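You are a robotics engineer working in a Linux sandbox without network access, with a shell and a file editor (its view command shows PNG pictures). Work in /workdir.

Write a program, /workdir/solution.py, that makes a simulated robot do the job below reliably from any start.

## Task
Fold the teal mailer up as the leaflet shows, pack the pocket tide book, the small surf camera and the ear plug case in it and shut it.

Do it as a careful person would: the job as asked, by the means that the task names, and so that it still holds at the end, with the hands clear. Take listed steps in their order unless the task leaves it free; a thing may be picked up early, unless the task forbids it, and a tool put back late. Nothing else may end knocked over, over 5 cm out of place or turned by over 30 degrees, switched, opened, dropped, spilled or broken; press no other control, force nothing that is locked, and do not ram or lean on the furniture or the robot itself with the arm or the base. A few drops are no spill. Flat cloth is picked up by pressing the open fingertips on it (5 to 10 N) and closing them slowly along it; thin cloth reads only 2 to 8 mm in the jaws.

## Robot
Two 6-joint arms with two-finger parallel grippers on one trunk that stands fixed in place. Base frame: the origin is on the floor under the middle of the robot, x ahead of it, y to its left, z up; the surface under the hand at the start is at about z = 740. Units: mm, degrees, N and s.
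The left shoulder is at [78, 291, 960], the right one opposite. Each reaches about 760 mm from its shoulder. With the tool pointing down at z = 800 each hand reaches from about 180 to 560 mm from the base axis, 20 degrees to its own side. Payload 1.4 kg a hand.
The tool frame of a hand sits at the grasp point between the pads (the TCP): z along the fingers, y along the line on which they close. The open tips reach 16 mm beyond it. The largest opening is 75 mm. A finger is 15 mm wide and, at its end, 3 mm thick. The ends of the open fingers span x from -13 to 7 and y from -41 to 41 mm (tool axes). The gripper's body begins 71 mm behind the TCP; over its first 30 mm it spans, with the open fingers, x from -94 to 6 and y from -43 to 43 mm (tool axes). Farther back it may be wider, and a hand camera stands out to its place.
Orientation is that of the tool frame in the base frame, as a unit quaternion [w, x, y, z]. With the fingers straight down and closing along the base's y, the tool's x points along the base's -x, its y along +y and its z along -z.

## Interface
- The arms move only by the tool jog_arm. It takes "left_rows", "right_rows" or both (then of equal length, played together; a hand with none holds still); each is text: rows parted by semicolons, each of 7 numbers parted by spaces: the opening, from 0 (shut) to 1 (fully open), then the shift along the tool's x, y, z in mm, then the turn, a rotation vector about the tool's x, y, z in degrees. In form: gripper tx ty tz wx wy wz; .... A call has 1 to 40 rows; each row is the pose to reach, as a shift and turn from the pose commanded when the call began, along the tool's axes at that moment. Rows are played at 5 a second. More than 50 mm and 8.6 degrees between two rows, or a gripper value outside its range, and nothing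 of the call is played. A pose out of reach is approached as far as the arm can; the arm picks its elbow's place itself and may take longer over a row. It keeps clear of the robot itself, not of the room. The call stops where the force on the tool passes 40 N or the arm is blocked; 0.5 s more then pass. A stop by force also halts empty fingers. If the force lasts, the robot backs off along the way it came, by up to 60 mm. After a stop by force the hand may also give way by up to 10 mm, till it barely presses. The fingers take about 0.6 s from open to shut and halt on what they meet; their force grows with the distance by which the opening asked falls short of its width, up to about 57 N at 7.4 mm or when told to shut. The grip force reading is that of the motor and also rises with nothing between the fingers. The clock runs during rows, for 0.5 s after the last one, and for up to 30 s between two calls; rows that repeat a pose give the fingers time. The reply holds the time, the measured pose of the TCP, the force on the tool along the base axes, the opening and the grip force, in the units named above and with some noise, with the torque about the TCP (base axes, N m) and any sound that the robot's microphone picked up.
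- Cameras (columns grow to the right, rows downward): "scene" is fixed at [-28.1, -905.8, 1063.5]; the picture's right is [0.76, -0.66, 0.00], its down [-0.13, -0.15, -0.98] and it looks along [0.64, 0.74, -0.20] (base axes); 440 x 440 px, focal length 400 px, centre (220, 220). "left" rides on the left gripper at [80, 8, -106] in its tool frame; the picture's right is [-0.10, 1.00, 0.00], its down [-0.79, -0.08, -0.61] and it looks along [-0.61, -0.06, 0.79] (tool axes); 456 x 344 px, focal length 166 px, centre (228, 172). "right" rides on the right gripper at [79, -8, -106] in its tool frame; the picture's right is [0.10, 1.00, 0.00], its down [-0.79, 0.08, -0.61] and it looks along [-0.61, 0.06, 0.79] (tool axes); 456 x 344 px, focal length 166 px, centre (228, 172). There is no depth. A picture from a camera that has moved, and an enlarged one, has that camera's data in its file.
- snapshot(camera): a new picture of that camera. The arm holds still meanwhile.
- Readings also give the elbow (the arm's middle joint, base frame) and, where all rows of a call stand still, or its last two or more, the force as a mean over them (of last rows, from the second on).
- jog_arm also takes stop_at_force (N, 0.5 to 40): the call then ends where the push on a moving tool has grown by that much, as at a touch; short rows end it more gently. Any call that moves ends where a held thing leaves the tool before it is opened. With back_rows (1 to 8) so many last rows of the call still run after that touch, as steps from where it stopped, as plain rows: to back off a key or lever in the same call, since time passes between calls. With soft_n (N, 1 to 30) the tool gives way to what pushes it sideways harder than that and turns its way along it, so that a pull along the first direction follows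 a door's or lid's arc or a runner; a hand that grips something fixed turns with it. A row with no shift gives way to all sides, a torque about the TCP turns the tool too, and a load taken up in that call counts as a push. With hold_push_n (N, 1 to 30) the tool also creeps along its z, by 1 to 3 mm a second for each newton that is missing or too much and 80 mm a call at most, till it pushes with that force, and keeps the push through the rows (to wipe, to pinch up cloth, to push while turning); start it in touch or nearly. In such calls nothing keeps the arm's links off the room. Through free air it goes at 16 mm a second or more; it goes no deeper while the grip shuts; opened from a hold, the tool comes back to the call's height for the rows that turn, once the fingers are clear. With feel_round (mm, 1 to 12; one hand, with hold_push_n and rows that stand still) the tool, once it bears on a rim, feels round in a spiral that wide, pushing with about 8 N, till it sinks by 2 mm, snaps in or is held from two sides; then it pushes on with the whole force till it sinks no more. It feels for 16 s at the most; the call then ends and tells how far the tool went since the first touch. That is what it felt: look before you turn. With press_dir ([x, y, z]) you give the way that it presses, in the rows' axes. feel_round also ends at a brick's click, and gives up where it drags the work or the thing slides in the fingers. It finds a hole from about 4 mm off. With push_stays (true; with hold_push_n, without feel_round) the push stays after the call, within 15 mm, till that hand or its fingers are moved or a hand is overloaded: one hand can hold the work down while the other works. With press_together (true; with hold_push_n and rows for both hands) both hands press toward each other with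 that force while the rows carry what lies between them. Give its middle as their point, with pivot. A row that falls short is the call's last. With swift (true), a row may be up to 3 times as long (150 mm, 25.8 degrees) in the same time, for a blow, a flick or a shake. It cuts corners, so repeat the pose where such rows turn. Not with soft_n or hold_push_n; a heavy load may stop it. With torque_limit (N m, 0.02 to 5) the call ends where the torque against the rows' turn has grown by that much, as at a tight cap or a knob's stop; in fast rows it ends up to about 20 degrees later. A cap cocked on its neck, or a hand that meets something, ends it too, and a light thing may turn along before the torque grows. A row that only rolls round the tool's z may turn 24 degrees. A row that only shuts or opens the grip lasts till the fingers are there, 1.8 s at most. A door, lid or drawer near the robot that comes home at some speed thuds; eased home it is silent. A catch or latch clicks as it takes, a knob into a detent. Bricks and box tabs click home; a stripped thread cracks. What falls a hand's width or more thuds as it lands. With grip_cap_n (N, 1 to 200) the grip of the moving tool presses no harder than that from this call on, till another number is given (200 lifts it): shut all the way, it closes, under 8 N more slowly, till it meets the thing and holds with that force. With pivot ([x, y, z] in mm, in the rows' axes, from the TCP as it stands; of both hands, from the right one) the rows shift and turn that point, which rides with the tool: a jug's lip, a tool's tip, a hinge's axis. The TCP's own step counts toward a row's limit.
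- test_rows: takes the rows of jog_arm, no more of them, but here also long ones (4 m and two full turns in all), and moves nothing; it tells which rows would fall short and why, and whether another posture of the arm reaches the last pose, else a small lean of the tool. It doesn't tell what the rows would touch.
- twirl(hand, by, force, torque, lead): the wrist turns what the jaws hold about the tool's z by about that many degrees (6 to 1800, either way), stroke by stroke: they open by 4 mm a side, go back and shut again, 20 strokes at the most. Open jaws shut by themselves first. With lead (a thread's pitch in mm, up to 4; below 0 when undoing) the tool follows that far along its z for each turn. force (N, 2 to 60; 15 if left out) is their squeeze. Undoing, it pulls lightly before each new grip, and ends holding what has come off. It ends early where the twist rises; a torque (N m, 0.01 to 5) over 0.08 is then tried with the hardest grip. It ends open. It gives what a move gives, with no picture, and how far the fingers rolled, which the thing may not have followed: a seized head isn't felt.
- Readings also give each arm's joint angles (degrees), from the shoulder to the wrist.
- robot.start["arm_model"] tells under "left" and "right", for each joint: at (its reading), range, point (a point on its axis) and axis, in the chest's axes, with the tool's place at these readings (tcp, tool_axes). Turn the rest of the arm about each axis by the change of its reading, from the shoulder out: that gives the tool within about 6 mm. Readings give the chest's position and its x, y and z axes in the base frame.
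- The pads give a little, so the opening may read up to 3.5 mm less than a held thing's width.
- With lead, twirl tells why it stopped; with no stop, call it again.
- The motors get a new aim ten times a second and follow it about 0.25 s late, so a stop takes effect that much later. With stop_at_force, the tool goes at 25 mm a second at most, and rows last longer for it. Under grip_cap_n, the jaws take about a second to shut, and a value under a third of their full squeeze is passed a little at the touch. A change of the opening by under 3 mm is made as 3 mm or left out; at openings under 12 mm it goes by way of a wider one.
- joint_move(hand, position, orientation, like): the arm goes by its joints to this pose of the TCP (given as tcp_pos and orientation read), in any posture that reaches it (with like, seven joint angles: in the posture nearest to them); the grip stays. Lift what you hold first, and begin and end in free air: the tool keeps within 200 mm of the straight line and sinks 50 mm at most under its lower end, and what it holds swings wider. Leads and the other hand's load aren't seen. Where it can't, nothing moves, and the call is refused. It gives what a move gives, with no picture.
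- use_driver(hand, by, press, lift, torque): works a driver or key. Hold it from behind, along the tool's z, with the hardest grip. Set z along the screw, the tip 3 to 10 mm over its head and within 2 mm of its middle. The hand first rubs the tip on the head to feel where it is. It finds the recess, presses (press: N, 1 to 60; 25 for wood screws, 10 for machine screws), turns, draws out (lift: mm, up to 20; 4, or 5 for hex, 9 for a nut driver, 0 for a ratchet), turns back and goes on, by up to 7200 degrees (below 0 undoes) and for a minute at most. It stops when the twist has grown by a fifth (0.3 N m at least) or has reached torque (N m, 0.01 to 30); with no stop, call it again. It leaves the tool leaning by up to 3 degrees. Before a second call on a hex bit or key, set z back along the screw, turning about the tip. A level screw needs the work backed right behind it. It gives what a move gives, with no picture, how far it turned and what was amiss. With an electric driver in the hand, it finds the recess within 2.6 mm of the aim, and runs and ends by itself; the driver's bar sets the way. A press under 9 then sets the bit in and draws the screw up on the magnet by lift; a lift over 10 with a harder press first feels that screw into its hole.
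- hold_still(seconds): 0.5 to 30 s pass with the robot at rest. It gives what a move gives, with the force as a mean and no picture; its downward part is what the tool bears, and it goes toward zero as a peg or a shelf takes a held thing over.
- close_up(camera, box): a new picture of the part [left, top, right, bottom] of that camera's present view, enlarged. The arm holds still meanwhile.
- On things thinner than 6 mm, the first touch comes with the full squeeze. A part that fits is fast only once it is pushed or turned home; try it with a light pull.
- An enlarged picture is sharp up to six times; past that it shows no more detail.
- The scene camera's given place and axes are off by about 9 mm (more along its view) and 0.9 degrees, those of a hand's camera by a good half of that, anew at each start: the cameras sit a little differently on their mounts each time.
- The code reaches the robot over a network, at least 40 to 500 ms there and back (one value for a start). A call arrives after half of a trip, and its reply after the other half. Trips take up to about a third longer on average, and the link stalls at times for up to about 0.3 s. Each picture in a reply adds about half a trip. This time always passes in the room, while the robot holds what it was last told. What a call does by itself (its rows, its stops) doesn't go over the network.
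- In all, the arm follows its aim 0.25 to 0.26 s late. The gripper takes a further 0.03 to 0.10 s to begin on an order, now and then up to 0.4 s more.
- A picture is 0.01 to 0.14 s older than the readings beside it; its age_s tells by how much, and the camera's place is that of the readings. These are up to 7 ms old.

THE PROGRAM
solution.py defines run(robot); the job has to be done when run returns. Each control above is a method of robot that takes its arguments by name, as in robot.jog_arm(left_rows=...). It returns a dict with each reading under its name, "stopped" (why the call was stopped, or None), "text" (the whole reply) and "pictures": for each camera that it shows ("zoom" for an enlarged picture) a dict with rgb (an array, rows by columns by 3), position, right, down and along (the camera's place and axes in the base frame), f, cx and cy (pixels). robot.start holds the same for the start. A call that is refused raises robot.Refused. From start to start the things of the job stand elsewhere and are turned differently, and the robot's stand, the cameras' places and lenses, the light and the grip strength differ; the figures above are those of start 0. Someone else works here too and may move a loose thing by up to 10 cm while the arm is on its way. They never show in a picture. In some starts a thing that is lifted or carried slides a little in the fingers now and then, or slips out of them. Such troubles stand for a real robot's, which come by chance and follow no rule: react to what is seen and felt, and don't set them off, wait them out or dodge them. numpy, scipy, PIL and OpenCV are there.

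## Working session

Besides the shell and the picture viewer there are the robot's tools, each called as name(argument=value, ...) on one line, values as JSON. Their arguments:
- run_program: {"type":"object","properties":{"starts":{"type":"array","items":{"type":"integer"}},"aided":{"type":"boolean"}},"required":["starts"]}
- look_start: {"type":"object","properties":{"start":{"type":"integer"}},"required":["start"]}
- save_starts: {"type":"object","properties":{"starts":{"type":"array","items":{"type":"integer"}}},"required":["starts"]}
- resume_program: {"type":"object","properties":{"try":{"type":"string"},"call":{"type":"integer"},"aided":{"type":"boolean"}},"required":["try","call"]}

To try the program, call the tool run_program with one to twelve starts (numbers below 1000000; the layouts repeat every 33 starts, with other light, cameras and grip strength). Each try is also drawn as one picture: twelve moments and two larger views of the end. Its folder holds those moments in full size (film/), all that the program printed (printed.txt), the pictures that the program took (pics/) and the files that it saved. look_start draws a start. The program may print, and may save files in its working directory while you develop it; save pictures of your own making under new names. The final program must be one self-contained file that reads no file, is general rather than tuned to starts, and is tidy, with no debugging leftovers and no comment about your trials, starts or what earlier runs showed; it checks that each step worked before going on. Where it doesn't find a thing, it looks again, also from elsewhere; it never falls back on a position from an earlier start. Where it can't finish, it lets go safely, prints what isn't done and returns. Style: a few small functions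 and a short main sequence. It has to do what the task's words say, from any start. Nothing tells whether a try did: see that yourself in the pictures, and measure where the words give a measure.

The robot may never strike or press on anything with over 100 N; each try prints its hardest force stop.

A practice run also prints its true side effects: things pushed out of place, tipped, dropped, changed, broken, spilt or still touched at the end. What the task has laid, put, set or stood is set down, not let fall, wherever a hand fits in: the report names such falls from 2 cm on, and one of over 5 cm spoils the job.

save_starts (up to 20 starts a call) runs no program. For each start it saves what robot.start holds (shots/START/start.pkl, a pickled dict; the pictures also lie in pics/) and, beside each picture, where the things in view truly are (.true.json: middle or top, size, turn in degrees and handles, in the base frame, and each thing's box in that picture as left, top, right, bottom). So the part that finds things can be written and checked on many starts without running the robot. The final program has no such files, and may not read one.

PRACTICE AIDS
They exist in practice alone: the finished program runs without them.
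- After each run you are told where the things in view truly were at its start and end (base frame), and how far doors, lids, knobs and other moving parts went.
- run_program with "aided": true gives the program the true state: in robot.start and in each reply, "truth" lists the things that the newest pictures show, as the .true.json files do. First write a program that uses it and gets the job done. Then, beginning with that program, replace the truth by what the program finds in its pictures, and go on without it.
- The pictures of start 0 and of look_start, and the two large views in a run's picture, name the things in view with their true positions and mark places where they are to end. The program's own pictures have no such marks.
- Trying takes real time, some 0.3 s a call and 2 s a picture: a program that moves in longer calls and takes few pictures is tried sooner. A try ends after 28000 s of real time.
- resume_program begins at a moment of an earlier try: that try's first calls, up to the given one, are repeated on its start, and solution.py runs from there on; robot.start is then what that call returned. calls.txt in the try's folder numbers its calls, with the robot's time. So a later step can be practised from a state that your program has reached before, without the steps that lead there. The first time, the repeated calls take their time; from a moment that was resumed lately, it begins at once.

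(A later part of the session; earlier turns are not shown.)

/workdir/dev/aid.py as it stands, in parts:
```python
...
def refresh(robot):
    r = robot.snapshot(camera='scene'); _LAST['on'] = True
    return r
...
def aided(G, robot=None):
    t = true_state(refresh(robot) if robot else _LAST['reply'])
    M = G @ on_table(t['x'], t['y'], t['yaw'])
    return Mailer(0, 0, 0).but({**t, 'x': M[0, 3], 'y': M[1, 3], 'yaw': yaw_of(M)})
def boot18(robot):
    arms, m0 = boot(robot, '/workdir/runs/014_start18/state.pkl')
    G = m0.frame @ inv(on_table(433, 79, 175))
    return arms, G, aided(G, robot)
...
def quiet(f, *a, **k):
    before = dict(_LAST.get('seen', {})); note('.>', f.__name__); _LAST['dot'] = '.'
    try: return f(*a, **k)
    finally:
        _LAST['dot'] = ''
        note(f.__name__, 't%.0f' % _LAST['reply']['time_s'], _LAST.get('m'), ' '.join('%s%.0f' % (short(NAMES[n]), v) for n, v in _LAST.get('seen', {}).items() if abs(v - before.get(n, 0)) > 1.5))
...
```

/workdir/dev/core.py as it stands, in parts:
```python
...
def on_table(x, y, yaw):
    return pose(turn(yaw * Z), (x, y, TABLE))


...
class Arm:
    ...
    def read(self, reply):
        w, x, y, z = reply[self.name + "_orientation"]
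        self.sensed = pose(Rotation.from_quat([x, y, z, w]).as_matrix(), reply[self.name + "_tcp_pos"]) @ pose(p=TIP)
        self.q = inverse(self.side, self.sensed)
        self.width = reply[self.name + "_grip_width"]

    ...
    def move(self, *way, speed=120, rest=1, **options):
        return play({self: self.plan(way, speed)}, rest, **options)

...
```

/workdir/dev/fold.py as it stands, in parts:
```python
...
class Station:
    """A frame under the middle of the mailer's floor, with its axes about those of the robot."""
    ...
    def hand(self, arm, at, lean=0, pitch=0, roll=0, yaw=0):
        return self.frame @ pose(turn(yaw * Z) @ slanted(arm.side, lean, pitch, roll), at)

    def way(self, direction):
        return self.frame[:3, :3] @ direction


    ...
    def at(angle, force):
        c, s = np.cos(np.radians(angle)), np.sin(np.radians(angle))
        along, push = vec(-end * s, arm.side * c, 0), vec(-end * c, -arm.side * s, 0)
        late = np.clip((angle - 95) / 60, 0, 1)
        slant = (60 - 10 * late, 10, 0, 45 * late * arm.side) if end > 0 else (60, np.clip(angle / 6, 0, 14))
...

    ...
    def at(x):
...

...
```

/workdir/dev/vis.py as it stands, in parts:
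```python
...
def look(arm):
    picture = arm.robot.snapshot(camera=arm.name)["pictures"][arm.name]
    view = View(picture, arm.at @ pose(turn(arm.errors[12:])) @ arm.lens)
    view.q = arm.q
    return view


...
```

```bash
cd /workdir/dev; cat vis.py survey.py aid.py
```

```text
# ---------------------------------------------------------------- seeing

def camera_pose(picture):
    return pose(np.array([picture["right"], picture["down"], picture["along"]]).T, picture["position"])


class View:
    """A picture and the place from which it was taken."""

    def __init__(self, picture, at=None):
        self.rgb = np.asarray(picture["rgb"], np.float32)
        self.f, self.centre = picture["f"], vec(picture["cx"], picture["cy"]) - 0.5
        self.at = camera_pose(picture) if at is None else at

    def pixels(self, points, at=None):
        local = apply(inv(self.at if at is None else at), points)
        return self.centre + self.f * local[..., :2] / np.maximum(local[..., 2:], 1e-3)

    def colours(self, pixels):
        """Colours at a 2-D array of pixels; black outside of the picture."""
        pixels = np.clip(pixels, -9, 9999).astype(np.float32)
        return cv2.remap(self.rgb, pixels[..., 0], pixels[..., 1], cv2.INTER_LINEAR)

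    def on_plane(self, pixels, z):
        rays = np.c_[(np.atleast_2d(pixels) - self.centre) / self.f, np.ones(len(np.atleast_2d(pixels)))] @ self.at[:3, :3].T
        return self.at[:3, 3] + rays * ((z - self.at[2, 3]) / rays[:, 2:])


def look(arm):
    picture = arm.robot.snapshot(camera=arm.name)["pictures"][arm.name]
    view = View(picture, arm.at @ pose(turn(arm.errors[12:])) @ arm.lens)
    view.q = arm.q
    return view


def tealness(rgb):
    return (rgb[..., 1] - rgb[..., 0]) / (rgb[..., 1] + rgb[..., 0] + 20)


def sight_fingers(arm, zooms):
    """Set the camera's place on the hand by where the ends of the open fingers show in enlarged pictures."""
    view = View(zooms[0], arm.lens)
    light = cv2.GaussianBlur(np.max([np.asarray(zoom["rgb"], np.float32).max(2) for zoom in zooms], 0), (0, 0), 1)
    ends = vec((4.5, -38.4, 0), (4.5, 38.4, 0))
    found = []
    for u, v in view.pixels(ends).astype(int):
        left = max(u - 45, 0)
        patch = light[:v + 90, left:u + 45]
        dark = patch < (np.percentile(patch, 5) + np.median(patch[:v - 40])) / 2
        labels = cv2.connectedComponents(dark.astype(np.uint8))[1]
        rows, columns = np.nonzero(labels == np.bincount(labels[-1][dark[-1]], minlength=1).argmax())
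        found.append((left + columns[rows <= rows.min() + 1].mean(), rows.min()))
    fit = least_squares(lambda shift: (view.pixels(ends + shift) - found).ravel(), np.zeros(3))
    if np.linalg.norm(fit.x) > 15 or np.abs(fit.fun).max() > 5:
        return False
    arm.lens = pose(p=-fit.x) @ arm.lens
    return True


def covered(eye, points, mailer):
    """Which of the lines of sight from the eye through these points meet the mailer."""
    hit = np.zeros(len(points), bool)
    for name, T in mailer.poses().items():
        shape, start, ends = PANELS[name][3], apply(inv(T), eye), apply(inv(T), points)
        share = (BOARD / 2 - start[2]) / (ends[:, 2] - start[2] + 1e-9)
        at = start[:2] + share[:, None] * (ends[:, :2] - start[:2])
        sides = np.roll(shape, -1, 0)[:, :2] - shape[:, :2]
        cross = sides[:, 0] * (at[:, None, 1] - shape[:, 1]) - sides[:, 1] * (at[:, None, 0] - shape[:, 0])
        hit |= (share > 0) & (np.all(cross >= 0, 1) | np.all(cross <= 0, 1))
    return hit


def outline(view, mailer):
    """The rim points that lie on the mailer's outline in a view, on the face that sticks out, and their normals."""
    eye, points = view.at[:3, 3], rim(mailer)
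    out = np.cross(points - eye, rim(mailer, RIM + RIM_WAY) - points)
    out /= np.linalg.norm(out, axis=1, keepdims=True)
    one, other = covered(eye, points + 3 * out, mailer), covered(eye, points - 3 * out, mailer)
    out *= np.where(one, -1, 1)[:, None]
    up = rim(mailer, RIM + Z) - points
    face = RIM + np.sign(np.sum(up * out, 1))[:, None] * Z * BOARD / 2
    points = rim(mailer, face)
    pixels = view.pixels(points)
    along = view.pixels(rim(mailer, face + RIM_WAY)) - pixels
    normals = along[:, ::-1] * (1, -1) / (np.linalg.norm(along, axis=1, keepdims=True) + 1e-9)
    normals *= np.sign(np.sum(normals * (view.pixels(points + out) - pixels), 1))[:, None]
    return (one != other) & (apply(inv(view.at), points)[:, 2] > 30), face, pixels, normals


def trace(view, mailer, span):
    """Match the outline to the nearest borders of teal: which rim points, their face, where found, and normals."""
    usable, face, pixels, normals = outline(view, mailer)
    steps = np.arange(-span - 2, span + 2.1, 0.5)
    colours = view.colours(pixels[:, None] + steps[:, None] * normals[:, None])
    last = np.cumsum(np.clip((tealness(colours) - 0.06) / 0.1, -1, 1), 1).argmax(1)
    usable &= (last > 3) & (last < len(steps) - 5)
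    last = np.clip(last, 4, len(steps) - 6)
    border = colours[np.arange(len(last))[:, None], last[:, None] + np.arange(-4, 6)]
    teal, beyond = border[:, :1], border[:, -1:]
    usable &= (tealness(teal[:, 0]) > 0.12) & (tealness(beyond[:, 0]) < 0.03) & (beyond[:, 0].max(1) > 70)
    share = np.sum((border - beyond) * (teal - beyond), 2) / (np.sum((teal - beyond) ** 2, 2) + 1)
    offset = steps[last - 4] + (np.clip(share, 0, 1).sum(1) - 0.5) / 2
    return usable, face, (pixels + offset[:, None] * normals)[usable], normals[usable]


def place_camera(view, mailer, spans=(14, 8, 5, 3)):
    """Where the camera truly is, by the mailer's outline, and how many points agree."""
    for span in spans:
        usable, face, found, normals = trace(view, mailer, span)
        if usable.sum() < 20:
            return 0
        points = rim(mailer, face)[usable]
        fit = least_squares(lambda x: np.sum((view.pixels(points, view.at @ small(x)) - found) * normals, 1),
                            np.zeros(6), loss="cauchy", f_scale=span / 6)
        view.at = view.at @ small(fit.x)
    return int(np.sum(np.abs(fit.fun) < 0.7))


def table_map(views, feature, z, step):
    """Mean of a colour feature over the views, on a grid at height z: rows along x from 100, columns along y from -700."""
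    grid = np.stack(np.meshgrid(np.arange(100, 850, step), np.arange(-700, 700, step), [z], indexing="ij"), -1)[:, :, 0]
    total, weight = 0, 0.1
    for view in views:
        colours = view.colours(view.pixels(grid))
        lit = colours.max(2) > 55
        total, weight = total + feature(colours) * lit, weight + lit
    return (total / weight).astype(np.float32)


def find_blank(views, step=5):
    """The flat blank's place: where its shape best covers what is teal."""
    teal = table_map(views, lambda rgb: np.clip((tealness(rgb) - 0.06) / 0.08, -1, 1), TABLE + BOARD, step)
    teal, best = np.pad(teal, 64), (-np.inf,)
    for yaw in range(-180, 180, 4):
        stencil = np.zeros((129, 129), np.uint8)
        for shape in Mailer(0, 0, yaw).shapes().values():
            cv2.fillConvexPoly(stencil, np.round(shape[:, 1::-1] / step + 64).astype(np.int32), 1)
        stencil = 2.0 * stencil - cv2.dilate(stencil, np.ones((9, 9)))
        _, score, _, (column, row) = cv2.minMaxLoc(cv2.matchTemplate(teal, stencil.astype(np.float32), cv2.TM_CCORR))
        best = max(best, (score / np.abs(stencil).sum(), 100 + row * step, column * step - 700, yaw))
    return Mailer(*best[1:]) if best[0] > 0.25 else None


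def calibrate(arms, views, mailer):
    """Fit both arms' errors and the blank's place to views whose cameras were placed by the blank."""
    spread = vec(*[3] * 6, 3, 3, 3, 0.7, 0.7, 0.7, 0.5, 0.5, 0.5)

    def misfit(x):
        blank = on_table(*x[30:]) @ inv(mailer.frame)
        rest = [x[:30] / np.tile(spread, 2)]
        for arm, errors in zip(arms, (x[:15], x[15:30])):
            for view in views[arm]:
                hand = blank @ view.at @ inv(arm.lens) @ pose(turn(-errors[12:]))
                miss = inv(hand) @ arm.true_pose(view.q, errors)
                rest += [miss[:3, 3] / 1.2, turn_of(miss[:3, :3]) / 0.4]
        return np.concatenate(rest)

    fit = least_squares(misfit, np.r_[arms[0].errors, arms[1].errors, mailer["x"], mailer["y"], mailer["yaw"]],
                        loss="soft_l1", f_scale=1.5)
    for arm, errors in zip(arms, (fit.x[:15], fit.x[15:30])):
        arm.errors = errors
        arm.aim = arm.at
    note("calibration", fit.x, fit.fun[30:].reshape(-1, 6).std(0) * [1.2, 1.2, 1.2, .4, .4, .4])
    return Mailer(*fit.x[30:])


def slanted(side, lean, pitch=0, roll=0):
    """Fingers down, leaning in from the arm's own side, tipped forward by pitch and rolled."""
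    return turn(-side * lean * X) @ turn(-pitch * Y) @ turn(-side * roll * Z) @ FLIP


def park(arm):
    arm.jump(pose(slanted(arm.side, 0), (270, 380 * arm.side, 930)))


def survey(robot, arms):
    """Find the flat blank, and calibrate both arms by looking at it from many postures."""
    for arm in arms:
        arm.lens = inv(arm.sensed) @ camera_pose(robot.start["pictures"][arm.name])
    mailer = find_blank([View(robot.start["pictures"][arm.name]) for arm in arms])
    for arm in arms:
        park(arm)
    views = {arm: [] for arm in arms}
    middle = np.clip(apply(mailer.frame, (0, 60, 0)), (360, -100, 0), (470, 100, 999))
    for arm in arms:
        zooms = []
        for lean, pitch, roll, shift in ((0, 0, 0, (-90, 60, 180)), (25, 20, 0, (-40, 0, 130)), (0, 25, 50, (-20, 70, 150)),
                                         (15, 0, 100, (0, 40, 140)), (50, 0, 85, (20, 20, 130)), (40, -10, 40, (-40, 60, 110)),
                                         (65, 15, 0, (-50, 90, 100)), (35, 0, -25, (-70, 10, 130))):
            arm.jump(pose(slanted(arm.side, lean, pitch, roll), middle + vec(*shift) * (1, arm.side, 1)))
            view = look(arm)
            guess = view.at
            count = place_camera(view, mailer, (24, 14, 8, 5, 3))
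            note(arm.name, count, (inv(guess) @ view.at)[:3, 3], turn_of((inv(guess) @ view.at)[:3, :3]))
            if count > 70:
                views[arm].append(view)
            if len(zooms) < 3:
                zooms.append(robot.close_up(camera=arm.name, box=[162, 115, 294, 215])["pictures"]["zoom"])
        before = arm.lens
        note("sight", sight_fingers(arm, zooms), (arm.lens - before)[:3, 3])
        park(arm)
    return calibrate(arms, views, mailer), views


import builtins, pickle
np.set_printoptions(precision=1, suppress=True, linewidth=200)
_LOG = open('log.txt', 'w')
_LAST = {'calls': 0}
def note(*a, **k):
    builtins.print(*a, **k, file=_LOG); _LOG.flush()
def truth(r):
    t = r.get('truth', [])
    t = t['things'] if isinstance(t, dict) else t
    return {x['name'].replace('teal mailer ', '').replace('teal ', ''): x for x in t}
NAMES = {'front wall': 'front', 'back wall': 'back', 'lid': 'lid', 'tuck flap': 'tuck'}
for _w, _s in (('right', 1), ('left', -1)):
    for _a, _b in (('front ear', 'front ear'), ('back ear', 'back ear'), ('lid wing', 'wing'), ('outer wall', 'outer'), ('wall top', 'top'), ('inner wall', 'inner')):
        NAMES[_w + ' ' + _a] = (_b, _s)
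def short(n): return n[:2] if isinstance(n, str) else ('R' if n[1] > 0 else 'L') + ''.join(w[0] for w in n[0].split())
def true_state(r):
    T = truth(r); s = _LAST.setdefault('state', {}); s.update({NAMES[n]: t['now'] for n, t in T.items() if n in NAMES})
    if 'mailer' in T: s.update(x=T['mailer']['centre'][0], y=T['mailer']['centre'][1], yaw=T['mailer']['yaw'])
    return s
def watch(reply, arms):
    _LAST['reply'] = reply
    if not _LAST.get('on'): return
    s = _LAST.get('dot', '') + 't%.0f' % reply['time_s']
    for a in arms:
        s += ' %s%s e%s F%s w%.0f' % (a.name[0], a.at[:3, 3].round(1), (a.at - a.aim)[:3, 3].round(1), np.round(reply[a.name + '_wrist_force']), a.width)
    T = truth(reply)
    if 'mailer' in T:
        m = T['mailer']; now = vec(*m['centre'][:2], m['yaw'], m['tilt'])
        if np.abs(now - _LAST.get('m', 0)).max() > 1.5: _LAST['m'] = now; s += ' M(%.0f %.0f %.0f t%d)' % tuple(now)
    seen = _LAST.setdefault('seen', {})
    for n in NAMES:
        if n in T and abs(T[n]['now'] - seen.get(n, 0)) > 1.5:
            seen[n] = T[n]['now']; s += ' %s%.0f' % (short(NAMES[n]), seen[n])
    for l in reply['text'].split('\n'):
        if not l.startswith(('left_', 'right_', 'time', 'chest', 'truth', 'stops so far')) and 'joints allow' not in l and l.strip(): s += ' |' + l[:400]
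    note(s)
def refresh(robot):
    r = robot.snapshot(camera='scene'); _LAST['on'] = True
    return r
def save_state(arms, mailer):
    pickle.dump(([(a.errors, a.lens) for a in arms], mailer.state), open('state.pkl', 'wb'))

def boot(robot, path):
    arms = both_arms(robot)
    cal, state = pickle.load(open(path, 'rb'))[:2]
    for a, (e, l) in zip(arms, cal):
        a.errors, a.lens = e, l; a.aim = a.at
    _LAST['on'] = True
    return arms, Mailer(0, 0, 0).but(state)


def gauge(robot, mailer):
    t = true_state(refresh(robot))
    return mailer.frame @ inv(on_table(t['x'], t['y'], t['yaw']))
def aided(G, robot=None):
    t = true_state(refresh(robot) if robot else _LAST['reply'])
    M = G @ on_table(t['x'], t['y'], t['yaw'])
    return Mailer(0, 0, 0).but({**t, 'x': M[0, 3], 'y': M[1, 3], 'yaw': yaw_of(M)})
def boot18(robot):
    arms, m0 = boot(robot, '/workdir/runs/014_start18/state.pkl')
    G = m0.frame @ inv(on_table(433, 79, 175))
    return arms, G, aided(G, robot)
ITEM_NAMES = {'book': 'pocket tide book', 'camera': 'small surf camera', 'case': 'ear plug case'}
def true_item(G, robot, name):
    t = truth(refresh(robot))[ITEM_NAMES[name]]
    M = G @ on_table(*t['centre'][:2], t['yaw'])
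    return vec(M[0, 3], M[1, 3], yaw_of(M))


def guarded(f):
    def run(robot):
        try: f(robot)
        except Exception as e:
            import traceback
            note(traceback.format_exc()[-700:]); builtins.print('ERR', repr(e)[:200])
    return run


def quiet(f, *a, **k):
    before = dict(_LAST.get('seen', {})); note('.>', f.__name__); _LAST['dot'] = '.'
    try: return f(*a, **k)
    finally:
        _LAST['dot'] = ''
        note(f.__name__, 't%.0f' % _LAST['reply']['time_s'], _LAST.get('m'), ' '.join('%s%.0f' % (short(NAMES[n]), v) for n, v in _LAST.get('seen', {}).items() if abs(v - before.get(n, 0)) > 1.5))
def aim_camera(arm, eye, target, up=Z):
    along = unit(target - eye); right = unit(np.cross(along, up)) ; right = -right
    return pose(np.array([right, np.cross(along, right), along]).T, eye) @ inv(arm.lens)
def zoom(arm, point, half=40):
    v = look(arm); u = v.pixels(point)
    arm.robot.close_up(camera=arm.name, box=[int(u[0] - half), int(u[1] - half * .75), int(u[0] + half), int(u[1] + half * .75)])
def angles(robot, *names, tag=''):
    r = robot.snapshot(camera='scene'); T = truth(r)
    note(tag, ' '.join('%s%.1f' % (short(NAMES[n]), T[n]['now']) for n in NAMES if n in T and short(NAMES[n]) in names), [l for l in r['text'].split('\n') if 'ound' in l or 'lick' in l])
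```

```bash
cd /workdir/dev; cat fold.py slide.py items.py e19.py e21.py; cat mk.sh lg.sh
```

```text
# ---------------------------------------------------------------- folding

class Station:
    """A frame under the middle of the mailer's floor, with its axes about those of the robot."""

    def __init__(self, mailer):
        self.frame = mailer.frame @ pose(turn(-90 * round(mailer["yaw"] / 90) * Z))

    def hand(self, arm, at, lean=0, pitch=0, roll=0, yaw=0):
        return self.frame @ pose(turn(yaw * Z) @ slanted(arm.side, lean, pitch, roll), at)

    def way(self, direction):
        return self.frame[:3, :3] @ direction


def raised(T, height):
    return pose(p=height * Z) @ T


def ray(side, angle):
    """The direction of a flap that lay out to this side and is folded up by the angle."""
    return vec(0, side * np.cos(np.radians(angle)), np.sin(np.radians(angle)))


def touch(arm, T, force, opening=0, above=60):
    """Come down on the board or the table, gently, and press on it."""
    arm.jump(raised(T, above))
    arm.move((raised(T, 10), opening), rest=0)
    play({arm: arm.plan([(T, opening, -2 * Z)], 18) + arm.plan([(T, opening, -force * Z)], 40)})


def lift(arm, height=70):
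    arm.move(raised(arm.aim, 10), raised(arm.aim, height), speed=100, rest=0)


def get_under(arm, station, x, edge, rise=14, push=6, opening=30):
    """Take a flat flap's edge up a little by friction, then twist the finger's corner in under it."""
    side = arm.side
    arm.bearing = vec(0, side * opening / 2, 0)
    inward = station.way(-side * Y)

    def pad(y, z, lean, pitch, yaw):
        return station.hand(arm, (x, side * y, z), lean, pitch, 0, side * yaw) @ pose(p=-arm.bearing)

    for lean in (16, 12, 19, 14, 10):
        touch(arm, pad(edge + 9, 1, lean, -4, -6), 5, opening, 40)
        arm.move((pad(edge, 1, lean, -4, -6), opening, push * inward - 3 * Z), speed=30)
        arm.move(*[(pad(edge, rise, *slant), opening, push * inward + Z * rise / 14) for slant in
                   ((lean, -4, -6), (22, 27, 0), (45, 28, 15))], speed=55)
        _, y, z = apply(inv(station.frame) @ arm.at, arm.bearing)
        note('under', side * y - edge, z)
        arm.move((pad(edge - 15, rise, 48, 10, 5), opening, Z), speed=60) if side * y < edge - 4 else None
        if side * y < edge - 4:
            return
        arm.move((pad(edge + 20, rise + 20, 30, 10, 5), opening), speed=80)
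    raise Trouble("no finger went under a flap")


def sweep(arm, station, x, crease, path, opening=0, lean=50, speed=80):
    """Take the outer finger's end along (angle, radius, force) about a crease."""
    arm.bearing = vec(0, arm.side * opening / 2, 0)
    arm.move(*[(station.hand(arm, (x, arm.side * crease, BOARD / 2) + radius * ray(arm.side, angle), lean) @ pose(p=-arm.bearing),
                opening, station.way(force * ray(arm.side, angle + 90))) for angle, radius, force in path], speed=speed)


def backed(T, distance):
    return T @ pose(p=-distance * Z)


def hold_floor(arm, station, force=14):
    """Press on the floor between the standing walls."""
    T = station.hand(arm, (-10, arm.side * 12, 4), 16, 25)
    arm.jump(station.hand(arm, (-70, arm.side * 190, 150), 22, 25))
    arm.move((raised(T, 100), 0), (raised(T, 10), 0), speed=160, rest=0)
    play({arm: arm.plan([(T, 0, -2 * Z)], 18) + arm.plan([(T, 0, -force * Z)], 40)})


def set_mailer(arm, mailer, goal):
    """Take the front wall between the jaws, set it upright and bring the mailer to the goal."""
    held = pose(turn((90 - 90 * arm.side) * Z) @ slanted(arm.side, 0, 10), (-25 * arm.side, -55, 38))
    grip = mailer.frame @ held
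    arm.move((raised(grip, 60), 50), speed=160, rest=0)
    arm.move((grip, 50), speed=80)
    arm.move((grip, 0), rest=3)
    arm.move(*[between(mailer.frame, goal, share) @ held for share in np.linspace(0, 1, 10)], rest=3)
    arm.move((arm.at, 30), rest=2)
    arm.move(raised(arm.aim, 70), speed=100, rest=0)


def fold_ear(arm, station, end, peak=150, dwell=8):
    """Push an ear of the front (end -1) or back (end 1) wall in, far enough past square that it stays."""
    def at(angle, force):
        c, s = np.cos(np.radians(angle)), np.sin(np.radians(angle))
        along, push = vec(-end * s, arm.side * c, 0), vec(-end * c, -arm.side * s, 0)
        late = np.clip((angle - 95) / 60, 0, 1)
        slant = (60 - 10 * late, 10, 0, 45 * late * arm.side) if end > 0 else (60, np.clip(angle / 6, 0, 14))
        return station.hand(arm, vec(end * 54, arm.side * 87.4, np.interp(angle, (0, 90, 150), (21, 30, 24))) + 36 * along - 5 * push, *slant), 0, station.way(force * push)

    arm.bearing = np.zeros(3)
    start = station.hand(arm, (end * 54 + (42 if end > 0 else -30), arm.side * 128, 24), 60)
    arm.jump(raised(backed(start, 70), 30))
    arm.move((backed(start, 50), 0), start, rest=0)
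    arm.move(*[at(angle, 1.5) for angle in range(-10, 91, 20)], speed=80)
    arm.move(*[at(angle, 2) for angle in np.linspace(100, peak, 6)], speed=80)
    watch(arm.robot.hold_still(seconds=dwell), [arm])
    arm.move(*[at(angle, 0) for angle in (140, 115, 90, 65)], backed(at(65, 0)[0], 60), speed=110, rest=0)


def release_floor(arm, station):
    lift(arm, 100)
    arm.move(station.hand(arm, (-70, arm.side * 190, 150), 22, 25), speed=200, rest=0)


def erect(arm, station, end):
    """Push the front (end -1) or back (end 1) wall upright from outside."""
    def at(x):
        return station.hand(arm, (end * x, arm.side * 72, 45), 60, -6 if end > 0 else 18)

    start = at(115 if end > 0 else 88)
    arm.jump(raised(backed(start, 90), 20))
    arm.move((backed(start, 70), 0), start, rest=0)
    arm.move((at(58), 0, station.way(-end * X)), speed=50, rest=4)
    arm.move(start, backed(start, 90), rest=0)


def raise_side(arm, station):
    """Fold an outer side wall up against the ears."""
    get_under(arm, station, 0, 222.5, 11, 7)
    sweep(arm, station, 0, 90.7, [(a, 118, 1.5) for a in range(15, 91, 5)], 30, 54)
    sweep(arm, station, 0, 90.7, [(a, 120, 0) for a in (70, 50, 35)] + [(25, 130, 0), (20, 175, 0)], 30, 54, 120)


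def roll_wall(arm, station):
    """Push a raised side wall upright and fold its inner half over till it points into the box."""
    side = arm.side

    def pushing(centre, radius, angle, force, lean, pitch=25, opening=0, x=-8):
        at = vec(x, side * centre[0], centre[1]) + radius * ray(side, angle)
        T = station.hand(arm, at, lean, pitch) @ pose(p=side * opening / 2 * Y)
        return T, opening, station.way(force * ray(side, angle + 90))

    arm.bearing = np.zeros(3)
    arm.jump(pushing((90.7, 1.4), 190, 25, 0, 50, 10)[0])
    arm.move(pushing((90.7, 1.4), 170, 18, 0, 50, 8), pushing((90.7, 1.4), 110, 20, 0, 50, 8), rest=0)
    arm.move(*[pushing((90.7, 1.4), 110, a, 1.5, 50, min(a / 2.5, 25)) for a in range(30, 91, 10)], speed=80)
    arm.bearing = vec(0, side * 15, 0)
    arm.move(*[pushing((90.7, 64.5), 46, a, 2.5, 50 - (a - 90) / 3, 25 + (a - 90) / 3, min(a - 80, 66), -8 + 0.6 * (a - 90))
               for a in range(100, 151, 10)], speed=60)
    arm.move(*[pushing((88, 66), 44, a, 3, 22, 45, 66, 28) for a in range(160, 181, 10)], speed=60)


def lock_wall(arm, station):
    """Close the jaws round a side wall, and press on its top with the palm till the tabs click into the floor."""
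    def jaws(inner, opening, z, force, lean=0):
        T = station.hand(arm, (30, arm.side * inner, z), lean, 45) @ pose(p=arm.side * opening / 2 * Y)
        return T, opening, -force * Z

    arm.move(jaws(44, 62, 60, 3, 10), jaws(45, 54, 52, 3), speed=40)
    arm.move(jaws(47, 50, 40, 3), jaws(54, 42, 32, 3), speed=30)
    arm.move(jaws(63, 32, 28, 2), jaws(72, 21, 26, 1), speed=20)
    arm.bearing = vec(4, 0, -80)
    for _ in range(3):
        heard = arm.move(jaws(87.4, 0, 22, 0), speed=20, rest=5, grip_cap_n=200)["text"]
        heard += arm.move(jaws(87.4, 0, 22, 0), rest=2, grip_cap_n=7)["text"]
        heard += arm.move(jaws(87.4, 0, 15, 8), jaws(87.4, 0, 14, 23), speed=18, rest=4)["text"]
        arm.move(jaws(87.4, 0, 16, 2), speed=40)
        if "click" in heard:
            break
    else:
        raise Trouble("the tabs of a side wall did not click")
    arm.move((arm.at, 30), rest=3, grip_cap_n=200)
    arm.bearing = np.zeros(3)
    lift(arm, 80)
# ---------------------------------------------------------------- sliding the flat blank

# pairs of opposite inner corners, each with its way out, and the sense of turning that the pair drives best
NOTCHES = [((136, -56), (1, -1), (-136, 56), (-1, 1), 1), ((136, 56), (1, 1), (-136, -56), (-1, -1), -1),
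           ((78, 218), (1, 0.4), (-136, -56), (-1, -1), -1), ((-78, 218), (-1, 0.4), (136, -56), (1, -1), 1)]


def upright(arm, point):
    """The most upright pose in which the fingers' ends reach a point, or None."""
    away = np.degrees(np.arctan2(point[1] - 300 * arm.side, point[0] - 60))
    for pitch in sorted(range(-20, 41, 2), key=abs):
        T = pose(turn(0.7 * away * Z) @ slanted(arm.side, 0, pitch), point)
        if arm.reaches(T) and arm.reaches(raised(T, 45)):
            return T


def squeezing(arms, place, corners, edge, gap=5):
    """Both hands' poses in two opposite corners of the blank, if they can be there."""
    poses = [upright(arm, apply(on_table(*place), (*(corner + gap * vec(*out)), 1.5))) for arm, (corner, out) in zip(arms, corners)]
    if poses[0] is None or poses[1] is None or min(T[0, 3] for T in poses) < edge + 12:
        return None
    apart = poses[0][:3, 3] - poses[1][:3, 3]
    return poses if apart[1] > 0.3 * abs(apart[0]) else None


def room(place):
    """How far the flat blank stays from the robot's axis."""
    return np.linalg.norm(apply(on_table(*place), RIM)[:, :2], axis=1).min()


def stroke(arms, start, goal, edge):
    """The pair of corners and the blank's places with which it gets nearest to the goal in one go."""
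    best = (0, None, None)
    change = vec(goal[0] - start[0], goal[1] - start[1], wrap(goal[2] - start[2]))
    for a, a_out, b, b_out, sense in NOTCHES:
        most = 180 if sense * change[2] > 0 else 50
        for corners in (((a, a_out), (b, b_out)), ((b, b_out), (a, a_out))):
            if squeezing(arms, start, corners, edge, 13) is None:
                continue
            places = [start]
            for part in (change * (1, 1, 0), np.clip(change[2], -most, most) * Z):
                count = int(np.linalg.norm(part * (1, 1, 2.5)) / 12) + 1
                for _ in range(count):
                    place = places[-1] + part / count
                    if squeezing(arms, place, corners, edge) is None or room(place) < min(room(start), 112):
                        break
                    places.append(place)
            gain = np.linalg.norm((places[-1] - start) * (1, 1, 2.5))
            if gain > best[0] + 10:
                best = (gain, corners, places)
    return best[1:]


def slide(arms, corners, places, edge):
    """Cage the blank between two fingertips in its corners and take it along."""
    for arm, T in zip(arms, squeezing(arms, places[0], corners, edge, 13)):
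        touch(arm, T, 3, above=45)
    rows = {arm: [] for arm in arms}
    for index, place in enumerate(places[:1] + places[1:]):
        poses = squeezing(arms, place, corners, edge)
        for arm, T, other in zip(arms, poses, poses[::-1]):
            drag = 2 * unit(T[:3, 3] - arm.aim[:3, 3] + 1e-3 * X) * (1, 1, 0)
            rows[arm] += arm.plan([(T, 0, drag + unit(other[:3, 3] - T[:3, 3]) - 3 * Z)], 130 if index else 30)
        count = max(len(part) for part in rows.values())
        rows = {arm: part + part[-1:] * (count - len(part)) for arm, part in rows.items()}
    play(rows, rest=2)
    away = squeezing(arms, places[-1], corners, edge - 20, 13) or poses
    play({arm: arm.plan([raised(T, 3)], 40) + arm.plan([raised(T, 45)], 100) for arm, T in zip(arms, away)})


# ---------------------------------------------------------------- the things to pack

SIZES = {"book": (80, 52, 16), "camera": (58, 40, 24), "case": (46, 46, 18)}


def grasp(arm, name, place):
    """A pose from which the jaws close on the thing, or None."""
    x, y, yaw = place
    away = np.degrees(np.arctan2(y - 300 * arm.side, x - 60))
    yaws = {"book": [yaw, yaw + 180], "camera": [yaw + 90 * k for k in range(4)], "case": [away]}[name]
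    for pitch in (0, 10, 20, 30, 38):
        for yaw in sorted(yaws, key=lambda yaw: abs(wrap(yaw - away))):
            T = pose(turn(yaw * Z) @ slanted(arm.side, 0, pitch), (x, y, TABLE + 5))
            if arm.reaches(T) and arm.reaches(raised(T, 50)):
                return T


def pick(arm, T, width):
    arm.jump(raised(T, 50))
    arm.move((raised(T, 45), 75), (raised(T, 35), 75), speed=30, rest=0)
    arm.move(T, (T, 0), speed=40, rest=4)
    return abs(arm.width - width) < 6


def put(arm, T, opening=75):
    arm.move((raised(T, 8), 0), rest=0)
    arm.move((T, 0), speed=18)
    arm.move((T, opening), rest=3)
    lift(arm)


def back_wall(arms, m):
    L, R = arms; S = Station(m)
    touch(R, S.hand(R, (0, -25, 4), 55), 18)
    get_under(L, S, 0, 279)
    sweep(L, S, 0, 54, [(a, 205, 1.5) for a in range(10, 51, 5)], 30)
    sweep(L, S, 0, 54, [(35, 207, 0), (20, 210, 0), (12, 250, 0)], 30)
    sweep(L, S, 0, 54, [(12, 250, 0), (12, 250, 0), (10, 200, 0)])
    for path in ([(a, 200, 1.5) for a in range(20, 81, 10)], [(80, 150, 2), (80, 100, 3), (85, 55, 4)],
                 [(a, 52, 5) for a in range(95, 140, 10)], [(a, 50, 5) for a in (145, 155, 165)], ):
        sweep(L, S, 0, 54, path)
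    watch(L.robot.hold_still(seconds=10), [L])
    sweep(L, S, 0, 54, [(a, 52, 0) for a in (150, 120, 90, 60)] + [(45, 150, 0)])
    lift(R); park(L); park(R)

def front_wall(arms, m):
    L, R = arms; S = Station(m)
    L.jump(S.hand(L, (-110, 170, 255), 0, 25))
    L.move(S.hand(L, (-110, -10, 255), 0, 25), S.hand(L, (-90, -10, 120), 0, 20), S.hand(L, (-40, 5, 64), -3, 20), speed=160)
    touch(L, S.hand(L, (-40, 11, 4), -3, 20), 19)
    get_under(R, S, 25, 117, 9, 8)
    sweep(R, S, 25, 54, [(a, 52, 4.5) for a in range(20, 91, 10)], 30)
    sweep(R, S, 25, 54, [(a, 48, 5) for a in range(100, 140, 10)], 30, 62)
    sweep(R, S, 25, 54, [(a, 48, 5) for a in (145, 155, 165)], 30, 62)
    watch(R.robot.hold_still(seconds=10), [R])
    sweep(R, S, 25, 54, [(a, 50, 0) for a in (150, 120, 90, 60)], 30, 62)
    lift(L)

def run(robot):
    arms, G, m = boot18(robot); L, R = arms
    for a in arms: a.opening = 0
    for a in arms: a.move(upright(a, a.at[:3, 3] + (8 * a.side, 4 * a.side, 2)), speed=40); lift(a, 45)
    for a in arms: park(a)
    note('back'); back_wall(arms, aided(G, robot))
    note('front'); front_wall(arms, aided(G, robot))
    look(L); look(R)
def run(robot):
    arms, G, m = boot18(robot); L, R = arms
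    L.opening = 0; quiet(park, R)
    B = on_table(425, 0, -90)
    quiet(set_mailer, L, m, B)
    L.move(Station(aided(G)).hand(L, (-90, 150, 150), 20, 20))
    for arm in arms:
        quiet(park, arm); S = Station(aided(G, robot))
        quiet(hold_floor, arm.other, S)
        for end in (-1, 1):
            quiet(fold_ear, arm, S, end)
        if arm is L: quiet(park, arm); quiet(release_floor, arm.other, S)
    for end in (1, -1): quiet(erect, R, S, end)
    quiet(raise_side, R, S); quiet(park, R); quiet(release_floor, L, S); quiet(park, L)
    for arm in arms:
        S = Station(aided(G, robot))
        quiet(hold_floor, arm.other, S)
        if arm is L: quiet(raise_side, L, S)
        quiet(roll_wall, arm, S); refresh(robot)
        quiet(release_floor, arm.other, S)
        quiet(lock_wall, arm, S)
        quiet(park, arm)
    quiet(park, L)
    look(L); look(R)
#!/bin/sh
cd /workdir/dev; cat core.py model.py vis.py survey.py aid.py fold.py slide.py items.py "$@" > ../solution.py; echo "run = guarded(run)" >> ../solution.py; python3 -m py_compile ../solution.py
#!/bin/sh
# last run's log, compact; ALL=1 shows the quiet lines too
cd /workdir/runs; d=${D:-$(ls | tail -1)}; echo $d; cat $d/log.txt | { [ -n "$ALL" ] && cat || grep -v '^\.'; } | sed -E 's/\.[0-9]([] ])/\1/g; s/([0-9])\.([] ])/\1\2/g; s/  +/ /g; s/\[ /[/g; s/ \]/]/g; s/-0([] ])/0\1/g' | cut -c1-${W:-190} | tail -${1:-40}
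```

```bash
cd /workdir/dev
python3 - <<'E'
s=open('fold.py').read()
s=s.replace("""    arm.move((at(58), 0, station.way(-end * X)), speed=50, rest=4)
""","""    arm.move((at(56), 0, station.way(-1.5 * end * X)), speed=50, rest=15)
""")
open('fold.py','w').write(s)
E
cat > e21.py <<'E'
def run(robot):
    arms, G, m = boot18(robot); L, R = arms
    L.opening = 0; quiet(park, R)
    B = on_table(425, 30, -90)
    quiet(set_mailer, L, m, B)
    L.move(Station(aided(G)).hand(L, (-90, 150, 150), 20, 20))
    for arm in arms:
        quiet(park, arm); S = Station(aided(G, robot))
        quiet(hold_floor, arm.other, S)
        for end in (-1, 1):
            quiet(fold_ear, arm, S, end)
            quiet(erect, arm, S, end)
        if arm is L: quiet(park, arm); quiet(release_floor, arm.other, S)
    quiet(raise_side, R, S); quiet(park, R); quiet(release_floor, L, S); quiet(park, L)
    for arm in arms:
        S = Station(aided(G, robot))
        quiet(hold_floor, arm.other, S)
        if arm is L: quiet(raise_side, L, S)
        quiet(roll_wall, arm, S); refresh(robot)
        quiet(release_floor, arm.other, S)
        quiet(lock_wall, arm, S)
        quiet(park, arm)
    quiet(park, L)
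    look(L); look(R)
E
./mk.sh e21.py
```

```text
(no output)
```

resume_program(try="039_start18", call=110, aided=true)

```text
start 18: the program ran to its end; ended at 509 s after 130 calls; force stops 0; side effects: none; picture: runs/061_start18/film.png
truly, at the start (base frame, mm): teal mailer middle [433.0, 79.0, 741.0], turned 175.0 degrees; pocket tide book middle [633.0, 312.0, 748.0], turned 135.0 degrees; teal mailer inside top [432.0, 75.0, 743.0], turned 175.0 degrees; small surf camera middle [420.0, -291.0, 752.0], turned 172.0 degrees; ear plug case middle [297.0, 305.0, 749.0], turned -176.0 degrees; teal mailer right back ear middle [315.0, 4.0, 741.0], turned to 0.0 degrees (shut 90.0, open 0.0); teal mailer right lid wing middle [316.0, -82.0, 741.0], turned to 0.0 degrees (shut 90.0, open 0.0); teal mailer right wall top middle [276.0, 92.0, 741.0], turned to -0.0 degrees (shut 90.0, open 0.0); teal mailer right inner wall middle [242.0, 95.0, 741.0], turned to -0.0 degrees (shut 90.0, open 0.0); teal mailer right outer wall middle [311.0, 89.0, 741.0], turned to -0.0 degrees (shut 90.0, open 0.0); teal mailer right front ear middle [329.0, 172.0, 741.0], turned to -0.0 degrees (shut 90.0, open 0.0); teal mailer back wall middle [426.0, -7.0, 741.0], turned to -0.0 degrees (shut 90.0, open 0.0); teal mailer lid middle [418.0, -90.0, 741.0], turned to -0.0 degrees (shut 90.0, open 0.0); teal mailer front wall middle [440.0, 164.0, 741.0], turned to 0.0 degrees (shut 90.0, open 0.0); teal mailer tuck flap middle [412.0, -170.0, 741.0], turned to -0.0 degrees (shut 90.0, open 0.0); teal mailer left lid wing middle [521.0, -99.0, 741.0], turned to 0.0 degrees (shut 90.0, open 0.0)
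truly, at the end (base frame, mm): teal mailer middle [427.0, 31.0, 741.0], turned -91.0 degrees; pocket tide book middle [633.0, 312.0, 748.0], turned 135.0 degrees; teal mailer inside top [431.0, 31.0, 743.0], turned -91.0 degrees; small surf camera middle [299.0, -339.0, 752.0], turned 179.0 degrees; ear plug case middle [320.0, 633.0, 749.0], turned -178.0 degrees; teal mailer left wall top middle [427.0, 118.0, 805.0], turned to 89.0 degrees (shut 90.0, open 0.0); teal mailer left lid wing middle [482.0, 133.0, 857.0], turned to 0.7 degrees (shut 90.0, open 0.0); teal mailer left outer wall middle [427.0, 122.0, 773.0], turned to 89.6 degrees (shut 90.0, open 0.0); teal mailer left inner wall middle [427.0, 115.0, 774.0], turned to 90.3 degrees (shut 90.0, open 0.0); teal mailer right wall top middle [426.0, -57.0, 805.0], turned to 89.7 degrees (shut 90.0, open 0.0); teal mailer right lid wing middle [481.0, -73.0, 857.0], turned to 0.8 degrees (shut 90.0, open 0.0); teal mailer front wall middle [372.0, 31.0, 773.0], turned to 89.2 degrees (shut 90.0, open 0.0); teal mailer right outer wall middle [426.0, -60.0, 773.0], turned to 89.6 degrees (shut 90.0, open 0.0); teal mailer tuck flap middle [482.0, 30.0, 937.0], turned to 0.8 degrees (shut 90.0, open 0.0); teal mailer right inner wall middle [426.0, -53.0, 774.0], turned to 89.8 degrees (shut 90.0, open 0.0); teal mailer lid middle [482.0, 30.0, 857.0], turned to 0.4 degrees (shut 90.0, open 0.0)
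truly, parts that move: teal mailer right back ear turns from 90 (shut) to 0 (open) degrees: 0 at the start, -15 to 144.2 on the way, 89.5 at the end; teal mailer right lid wing turns from 90 (shut) to 0 (open) degrees: 0 at the start, -0.3 to 1 on the way, 0.8 at the end; teal mailer right wall top turns from 90 (shut) to 0 (open) degrees: -0 at the start, -0.1 to 98.1 on the way, 89.7 at the end; teal mailer right inner wall turns from 90 (shut) to 0 (open) degrees: -0 at the start, -0.1 to 111.2 on the way, 89.8 at the end; teal mailer right outer wall turns from 90 (shut) to 0 (open) degrees: -0 at the start, -0 to 90.4 on the way, 89.6 at the end; teal mailer right front ear turns from 90 (shut) to 0 (open) degrees: -0 at the start, -0.9 to 159.3 on the way, 89.5 at the end; teal mailer back wall turns from 90 (shut) to 0 (open) degrees: -0 at the start, -0 to 92.5 on the way, 89.2 at the end; teal mailer lid turns from 90 (shut) to 0 (open) degrees: -0 at the start, -0.2 to 0.6 on the way, 0.4 at the end
```

```bash
cd /workdir/dev; ./lg.sh 60
```

```text
061_start18
park t217 [402 135 0 0] fr84 ba86 Rbe-15 Lbe-15
set_mailer t231 [415 25 -90 1] ba84
t236 l[338 176 896] e[0 -2 6] F[1 1 0] w30
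park t237 [415 25 -90 1] 
hold_floor t244 [415 25 -90 1] 
fold_ear t262 [415 25 -90 1] fr76 Lfe93
erect t271 [415 25 -90 1] fr84
fold_ear t293 [415 25 -90 1] fr82 ba70 Lbe87
erect t303 [415 25 -90 1] ba88
park t305 [415 25 -90 1] 
release_floor t309 [415 25 -90 1] 
park t310 [415 25 -90 1] 
hold_floor t317 [415 25 -90 1] 
fold_ear t335 [417 26 -90 0] fr76 Rfe95
erect t344 [417 26 -90 0] fr84
fold_ear t366 [417 26 -90 0] ba69 Rbe85
erect t376 [417 26 -90 0] ba88
under -16.052355878726615 22.103979536170947
raise_side t396 [417 26 -90 0] Ro35
park t398 [417 26 -90 0] 
release_floor t402 [417 26 -90 0] 
park t403 [417 26 -90 0] 
hold_floor t409 [417 26 -90 0] 
under -16.685763239718824 19.02257312458535
raise_side t429 [417 26 -90 0] Lo35
roll_wall t440 [417 26 -90 0] ba86 Lbe90 Lo90 Lt88 Li17
release_floor t445 [417 26 -90 0] Li15
lock_wall t463 [422 26 -92 0] fr88 ba88 Lfe89 Li90
park t464 [422 26 -92 0] 
hold_floor t471 [422 26 -92 0] Lt89
roll_wall t482 [422 26 -92 0] Rbe90 Ro90 Ri10 Rt98
release_floor t487 [422 26 -92 0] 
lock_wall t506 [427 31 -91 0] Rfe89 Ri90
park t508 [427 31 -91 0] 
park t509 [427 31 -91 0] 
```

```bash
cd /workdir; tail -5 runs/061_start18/calls.txt | cut -c1-150; ls runs/061_start18 runs/061_start18/film; ls runs/061_start18/pics | tail -4; cat dev/sheet.py; cat dev/off.py
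```

```text
236 506.4 s jog_arm
237 507.9 s joint_move
238 509.0 s joint_move
239 509.1 s snapshot
240 509.3 s snapshot
runs/061_start18:
calls.txt
film
film.png
log.txt
pics
printed.txt
solution.py

runs/061_start18/film:
00_213s.png
01_229s.png
02_251s.png
03_265s.png
04_296s.png
05_332s.png
06_369s.png
07_403s.png
08_441s.png
09_464s.png
10_482s.png
11_509s.png
282_left.json
282_left.png
283_right.json
283_right.png
import sys,glob
from PIL import Image, ImageDraw
# usage: sheet.py out cols width files...
out,cols,w=sys.argv[1],int(sys.argv[2]),int(sys.argv[3]); fs=sys.argv[4:]
ims=[Image.open(f).convert('RGB') for f in fs]
ims=[i.resize((w,round(i.height*w/i.width)),Image.LANCZOS) for i in ims]
rows=[ims[i:i+cols] for i in range(0,len(ims),cols)]
W=Image.new('RGB',(cols*w,sum(max(i.height for i in r) for r in rows)));y=0;k=0
for r in rows:
    for c,i in enumerate(r):
        ImageDraw.Draw(i).text((3,3),fs[k].split('/')[-1][:-4],fill='yellow');W.paste(i,(c*w,y));k+=1
    y+=max(i.height for i in r)
W.save(out)
"""offline helpers: fake arms, clearance of hand vs mailer, drawing"""
import sys
src=''.join(open('/workdir/dev/'+f).read() for f in ('core.py','model.py','vis.py','survey.py','fold.py','slide.py','items.py'))
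exec(src)
np.set_printoptions(precision=1, suppress=True, linewidth=200)
def note(*a): pass
def watch(*a): pass
class FakeRobot:
    start={s+k:v for s,y in (('left',150),('right',-150)) for k,v in (('_orientation',[0,0,1,0]),('_tcp_pos',[300,y,950]),('_grip_width',75))}
def fake(): return both_arms(FakeRobot())
def hand_parts(opening):
    parts=[]
    prof=[(0,-5,2.5),(30,-32,8),(45,-46,14),(60,-68,20),(78,-92,26)]
    for s in (1,-1):
        for (z0,x0,t0),(z1,x1,t1) in zip(prof,prof[1:]):
            parts.append(np.array([(x,s*(opening/2+y),-z) for z,xx,t in ((z0,x0,t0),(z1,x1,t1)) for x in (4.5,xx) for y in (0,min(t,max(43-opening/2,5+t/3)))]))
    parts.append(np.array([(x,y,-z) for z in (80,190) for x in (4,-96) for y in (-43,43)],float))
    parts.append(np.array([(x,y,-z) for z in (105,150) for x in (4,100) for y in (-25,25)],float))
    return parts
def cloud(opening):
    out=[];lab=[]
    for i,p in enumerate(hand_parts(opening)):
        n=9 if i<8 else 15
        g=np.linspace(0,1,n); a,b,c=[v.ravel()[:,None] for v in np.meshgrid(g,g,g,indexing='ij')]
        keep=((a%1==0)|(b%1==0)|(c%1==0)).ravel()
        P=p.reshape(2,2,2,3); q=0
        for u in (0,1):
            for v in (0,1):
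                for w in (0,1): q=q+P[u,v,w]*(a if u else 1-a)*(b if v else 1-b)*(c if w else 1-c)
        out.append(q[keep])
    return np.concatenate(out)
def dist_poly(P,shape):
    s=shape[:,:2]; e=np.roll(s,-1,0)-s; d=P[:,None,:2]-s
    cr=e[:,0]*d[...,1]-e[:,1]*d[...,0]; ins=np.all(cr>=0,1)|np.all(cr<=0,1)
    t=np.clip((d*e).sum(-1)/(e*e).sum(-1),0,1); dd=np.linalg.norm(d-t[...,None]*e,axis=-1).min(1)
    return np.hypot(np.where(ins,0,dd),P[:,2]-1.4)-1.4
def sname(n): return n[:2] if isinstance(n,str) else ('R' if n[1]>0 else 'L')+''.join(w[0] for w in n[0].split())
def clear(T,opening,m,lim=12,skip=8):
    C=cloud(opening); C=C[C[:,2]<-skip]; P=apply(T,C); out=[]
    for name,A in m.poses().items():
        d=dist_poly(apply(inv(A),P),PANELS[name][3]); i=d.argmin()
        if d[i]<lim: out.append('%s%.0f@%.0f'%(sname(name),d[i],-C[i,2]))
    z=P[:,2].min()-TABLE
    if z<lim: out.append('table%.0f'%z)
    return ' '.join(out)
def draw(path,scenes,scale=0.9):
    rows=[]
    for m,hands in scenes:
        c=m.frame[:3,3]+(0,0,80); ims=[]
        for ax in (np.array([[0,-1,0],[-1,0,0]]),np.array([[0,-1,0],[0,0,-1]]),np.array([[1,0,0],[0,0,-1]])):
            im=np.full((400,500,3),255,np.uint8); f=lambda p:np.round(((p-c)@ax.T)*scale+(250,230 if ax[1,2] else 200)).astype(np.int32)
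            for s in m.shapes().values(): cv2.polylines(im,[f(s)],True,(140,140,0),1,cv2.LINE_AA)
            for T,o in hands:
                for p in hand_parts(o): cv2.polylines(im,[cv2.convexHull(f(apply(T,p)))],True,(0,0,200),1,cv2.LINE_AA)
            ims.append(im)
        rows.append(np.hstack(ims))
    cv2.imwrite(path,np.vstack(rows))
class Dry:
    """records way points instead of moving"""
    def __init__(self): self.start=FakeRobot.start; self.log=[]
    def hold_still(self,**k): return {}
def dry():
    rob=Dry(); arms=both_arms(rob)
    def plan(self,way,speed):
        for p in way:
            T,o,f=(tuple(p)+(None,None))[:3] if isinstance(p,tuple) else (p,None,None)
            self.opening=self.opening if o is None else o; T=self.within(T); self.aim=T; self.q=self.joints(T); rob.log.append((self,T,self.opening))
        return []
    Arm.plan=plan; Arm.jump=lambda self,T: plan(self,[T],0)
    globals()['play']=lambda *a,**k: {}; globals()['look']=lambda *a: None
    return rob,arms
def report(rob,m,skip=(),lim=8):
    for arm,T,o in rob.log:
        c=' '.join(w for w in clear(T,o,m,lim).split() if not any(w.startswith(k) and not w[len(k)].isalpha() for k in skip))
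        if c or not arm.reaches(T): print(arm.name[0],(T[:3,3]-m.frame[:3,3]).round(),o,c,'' if arm.reaches(T) else 'UNREACH')
    rob.log.clear()
```

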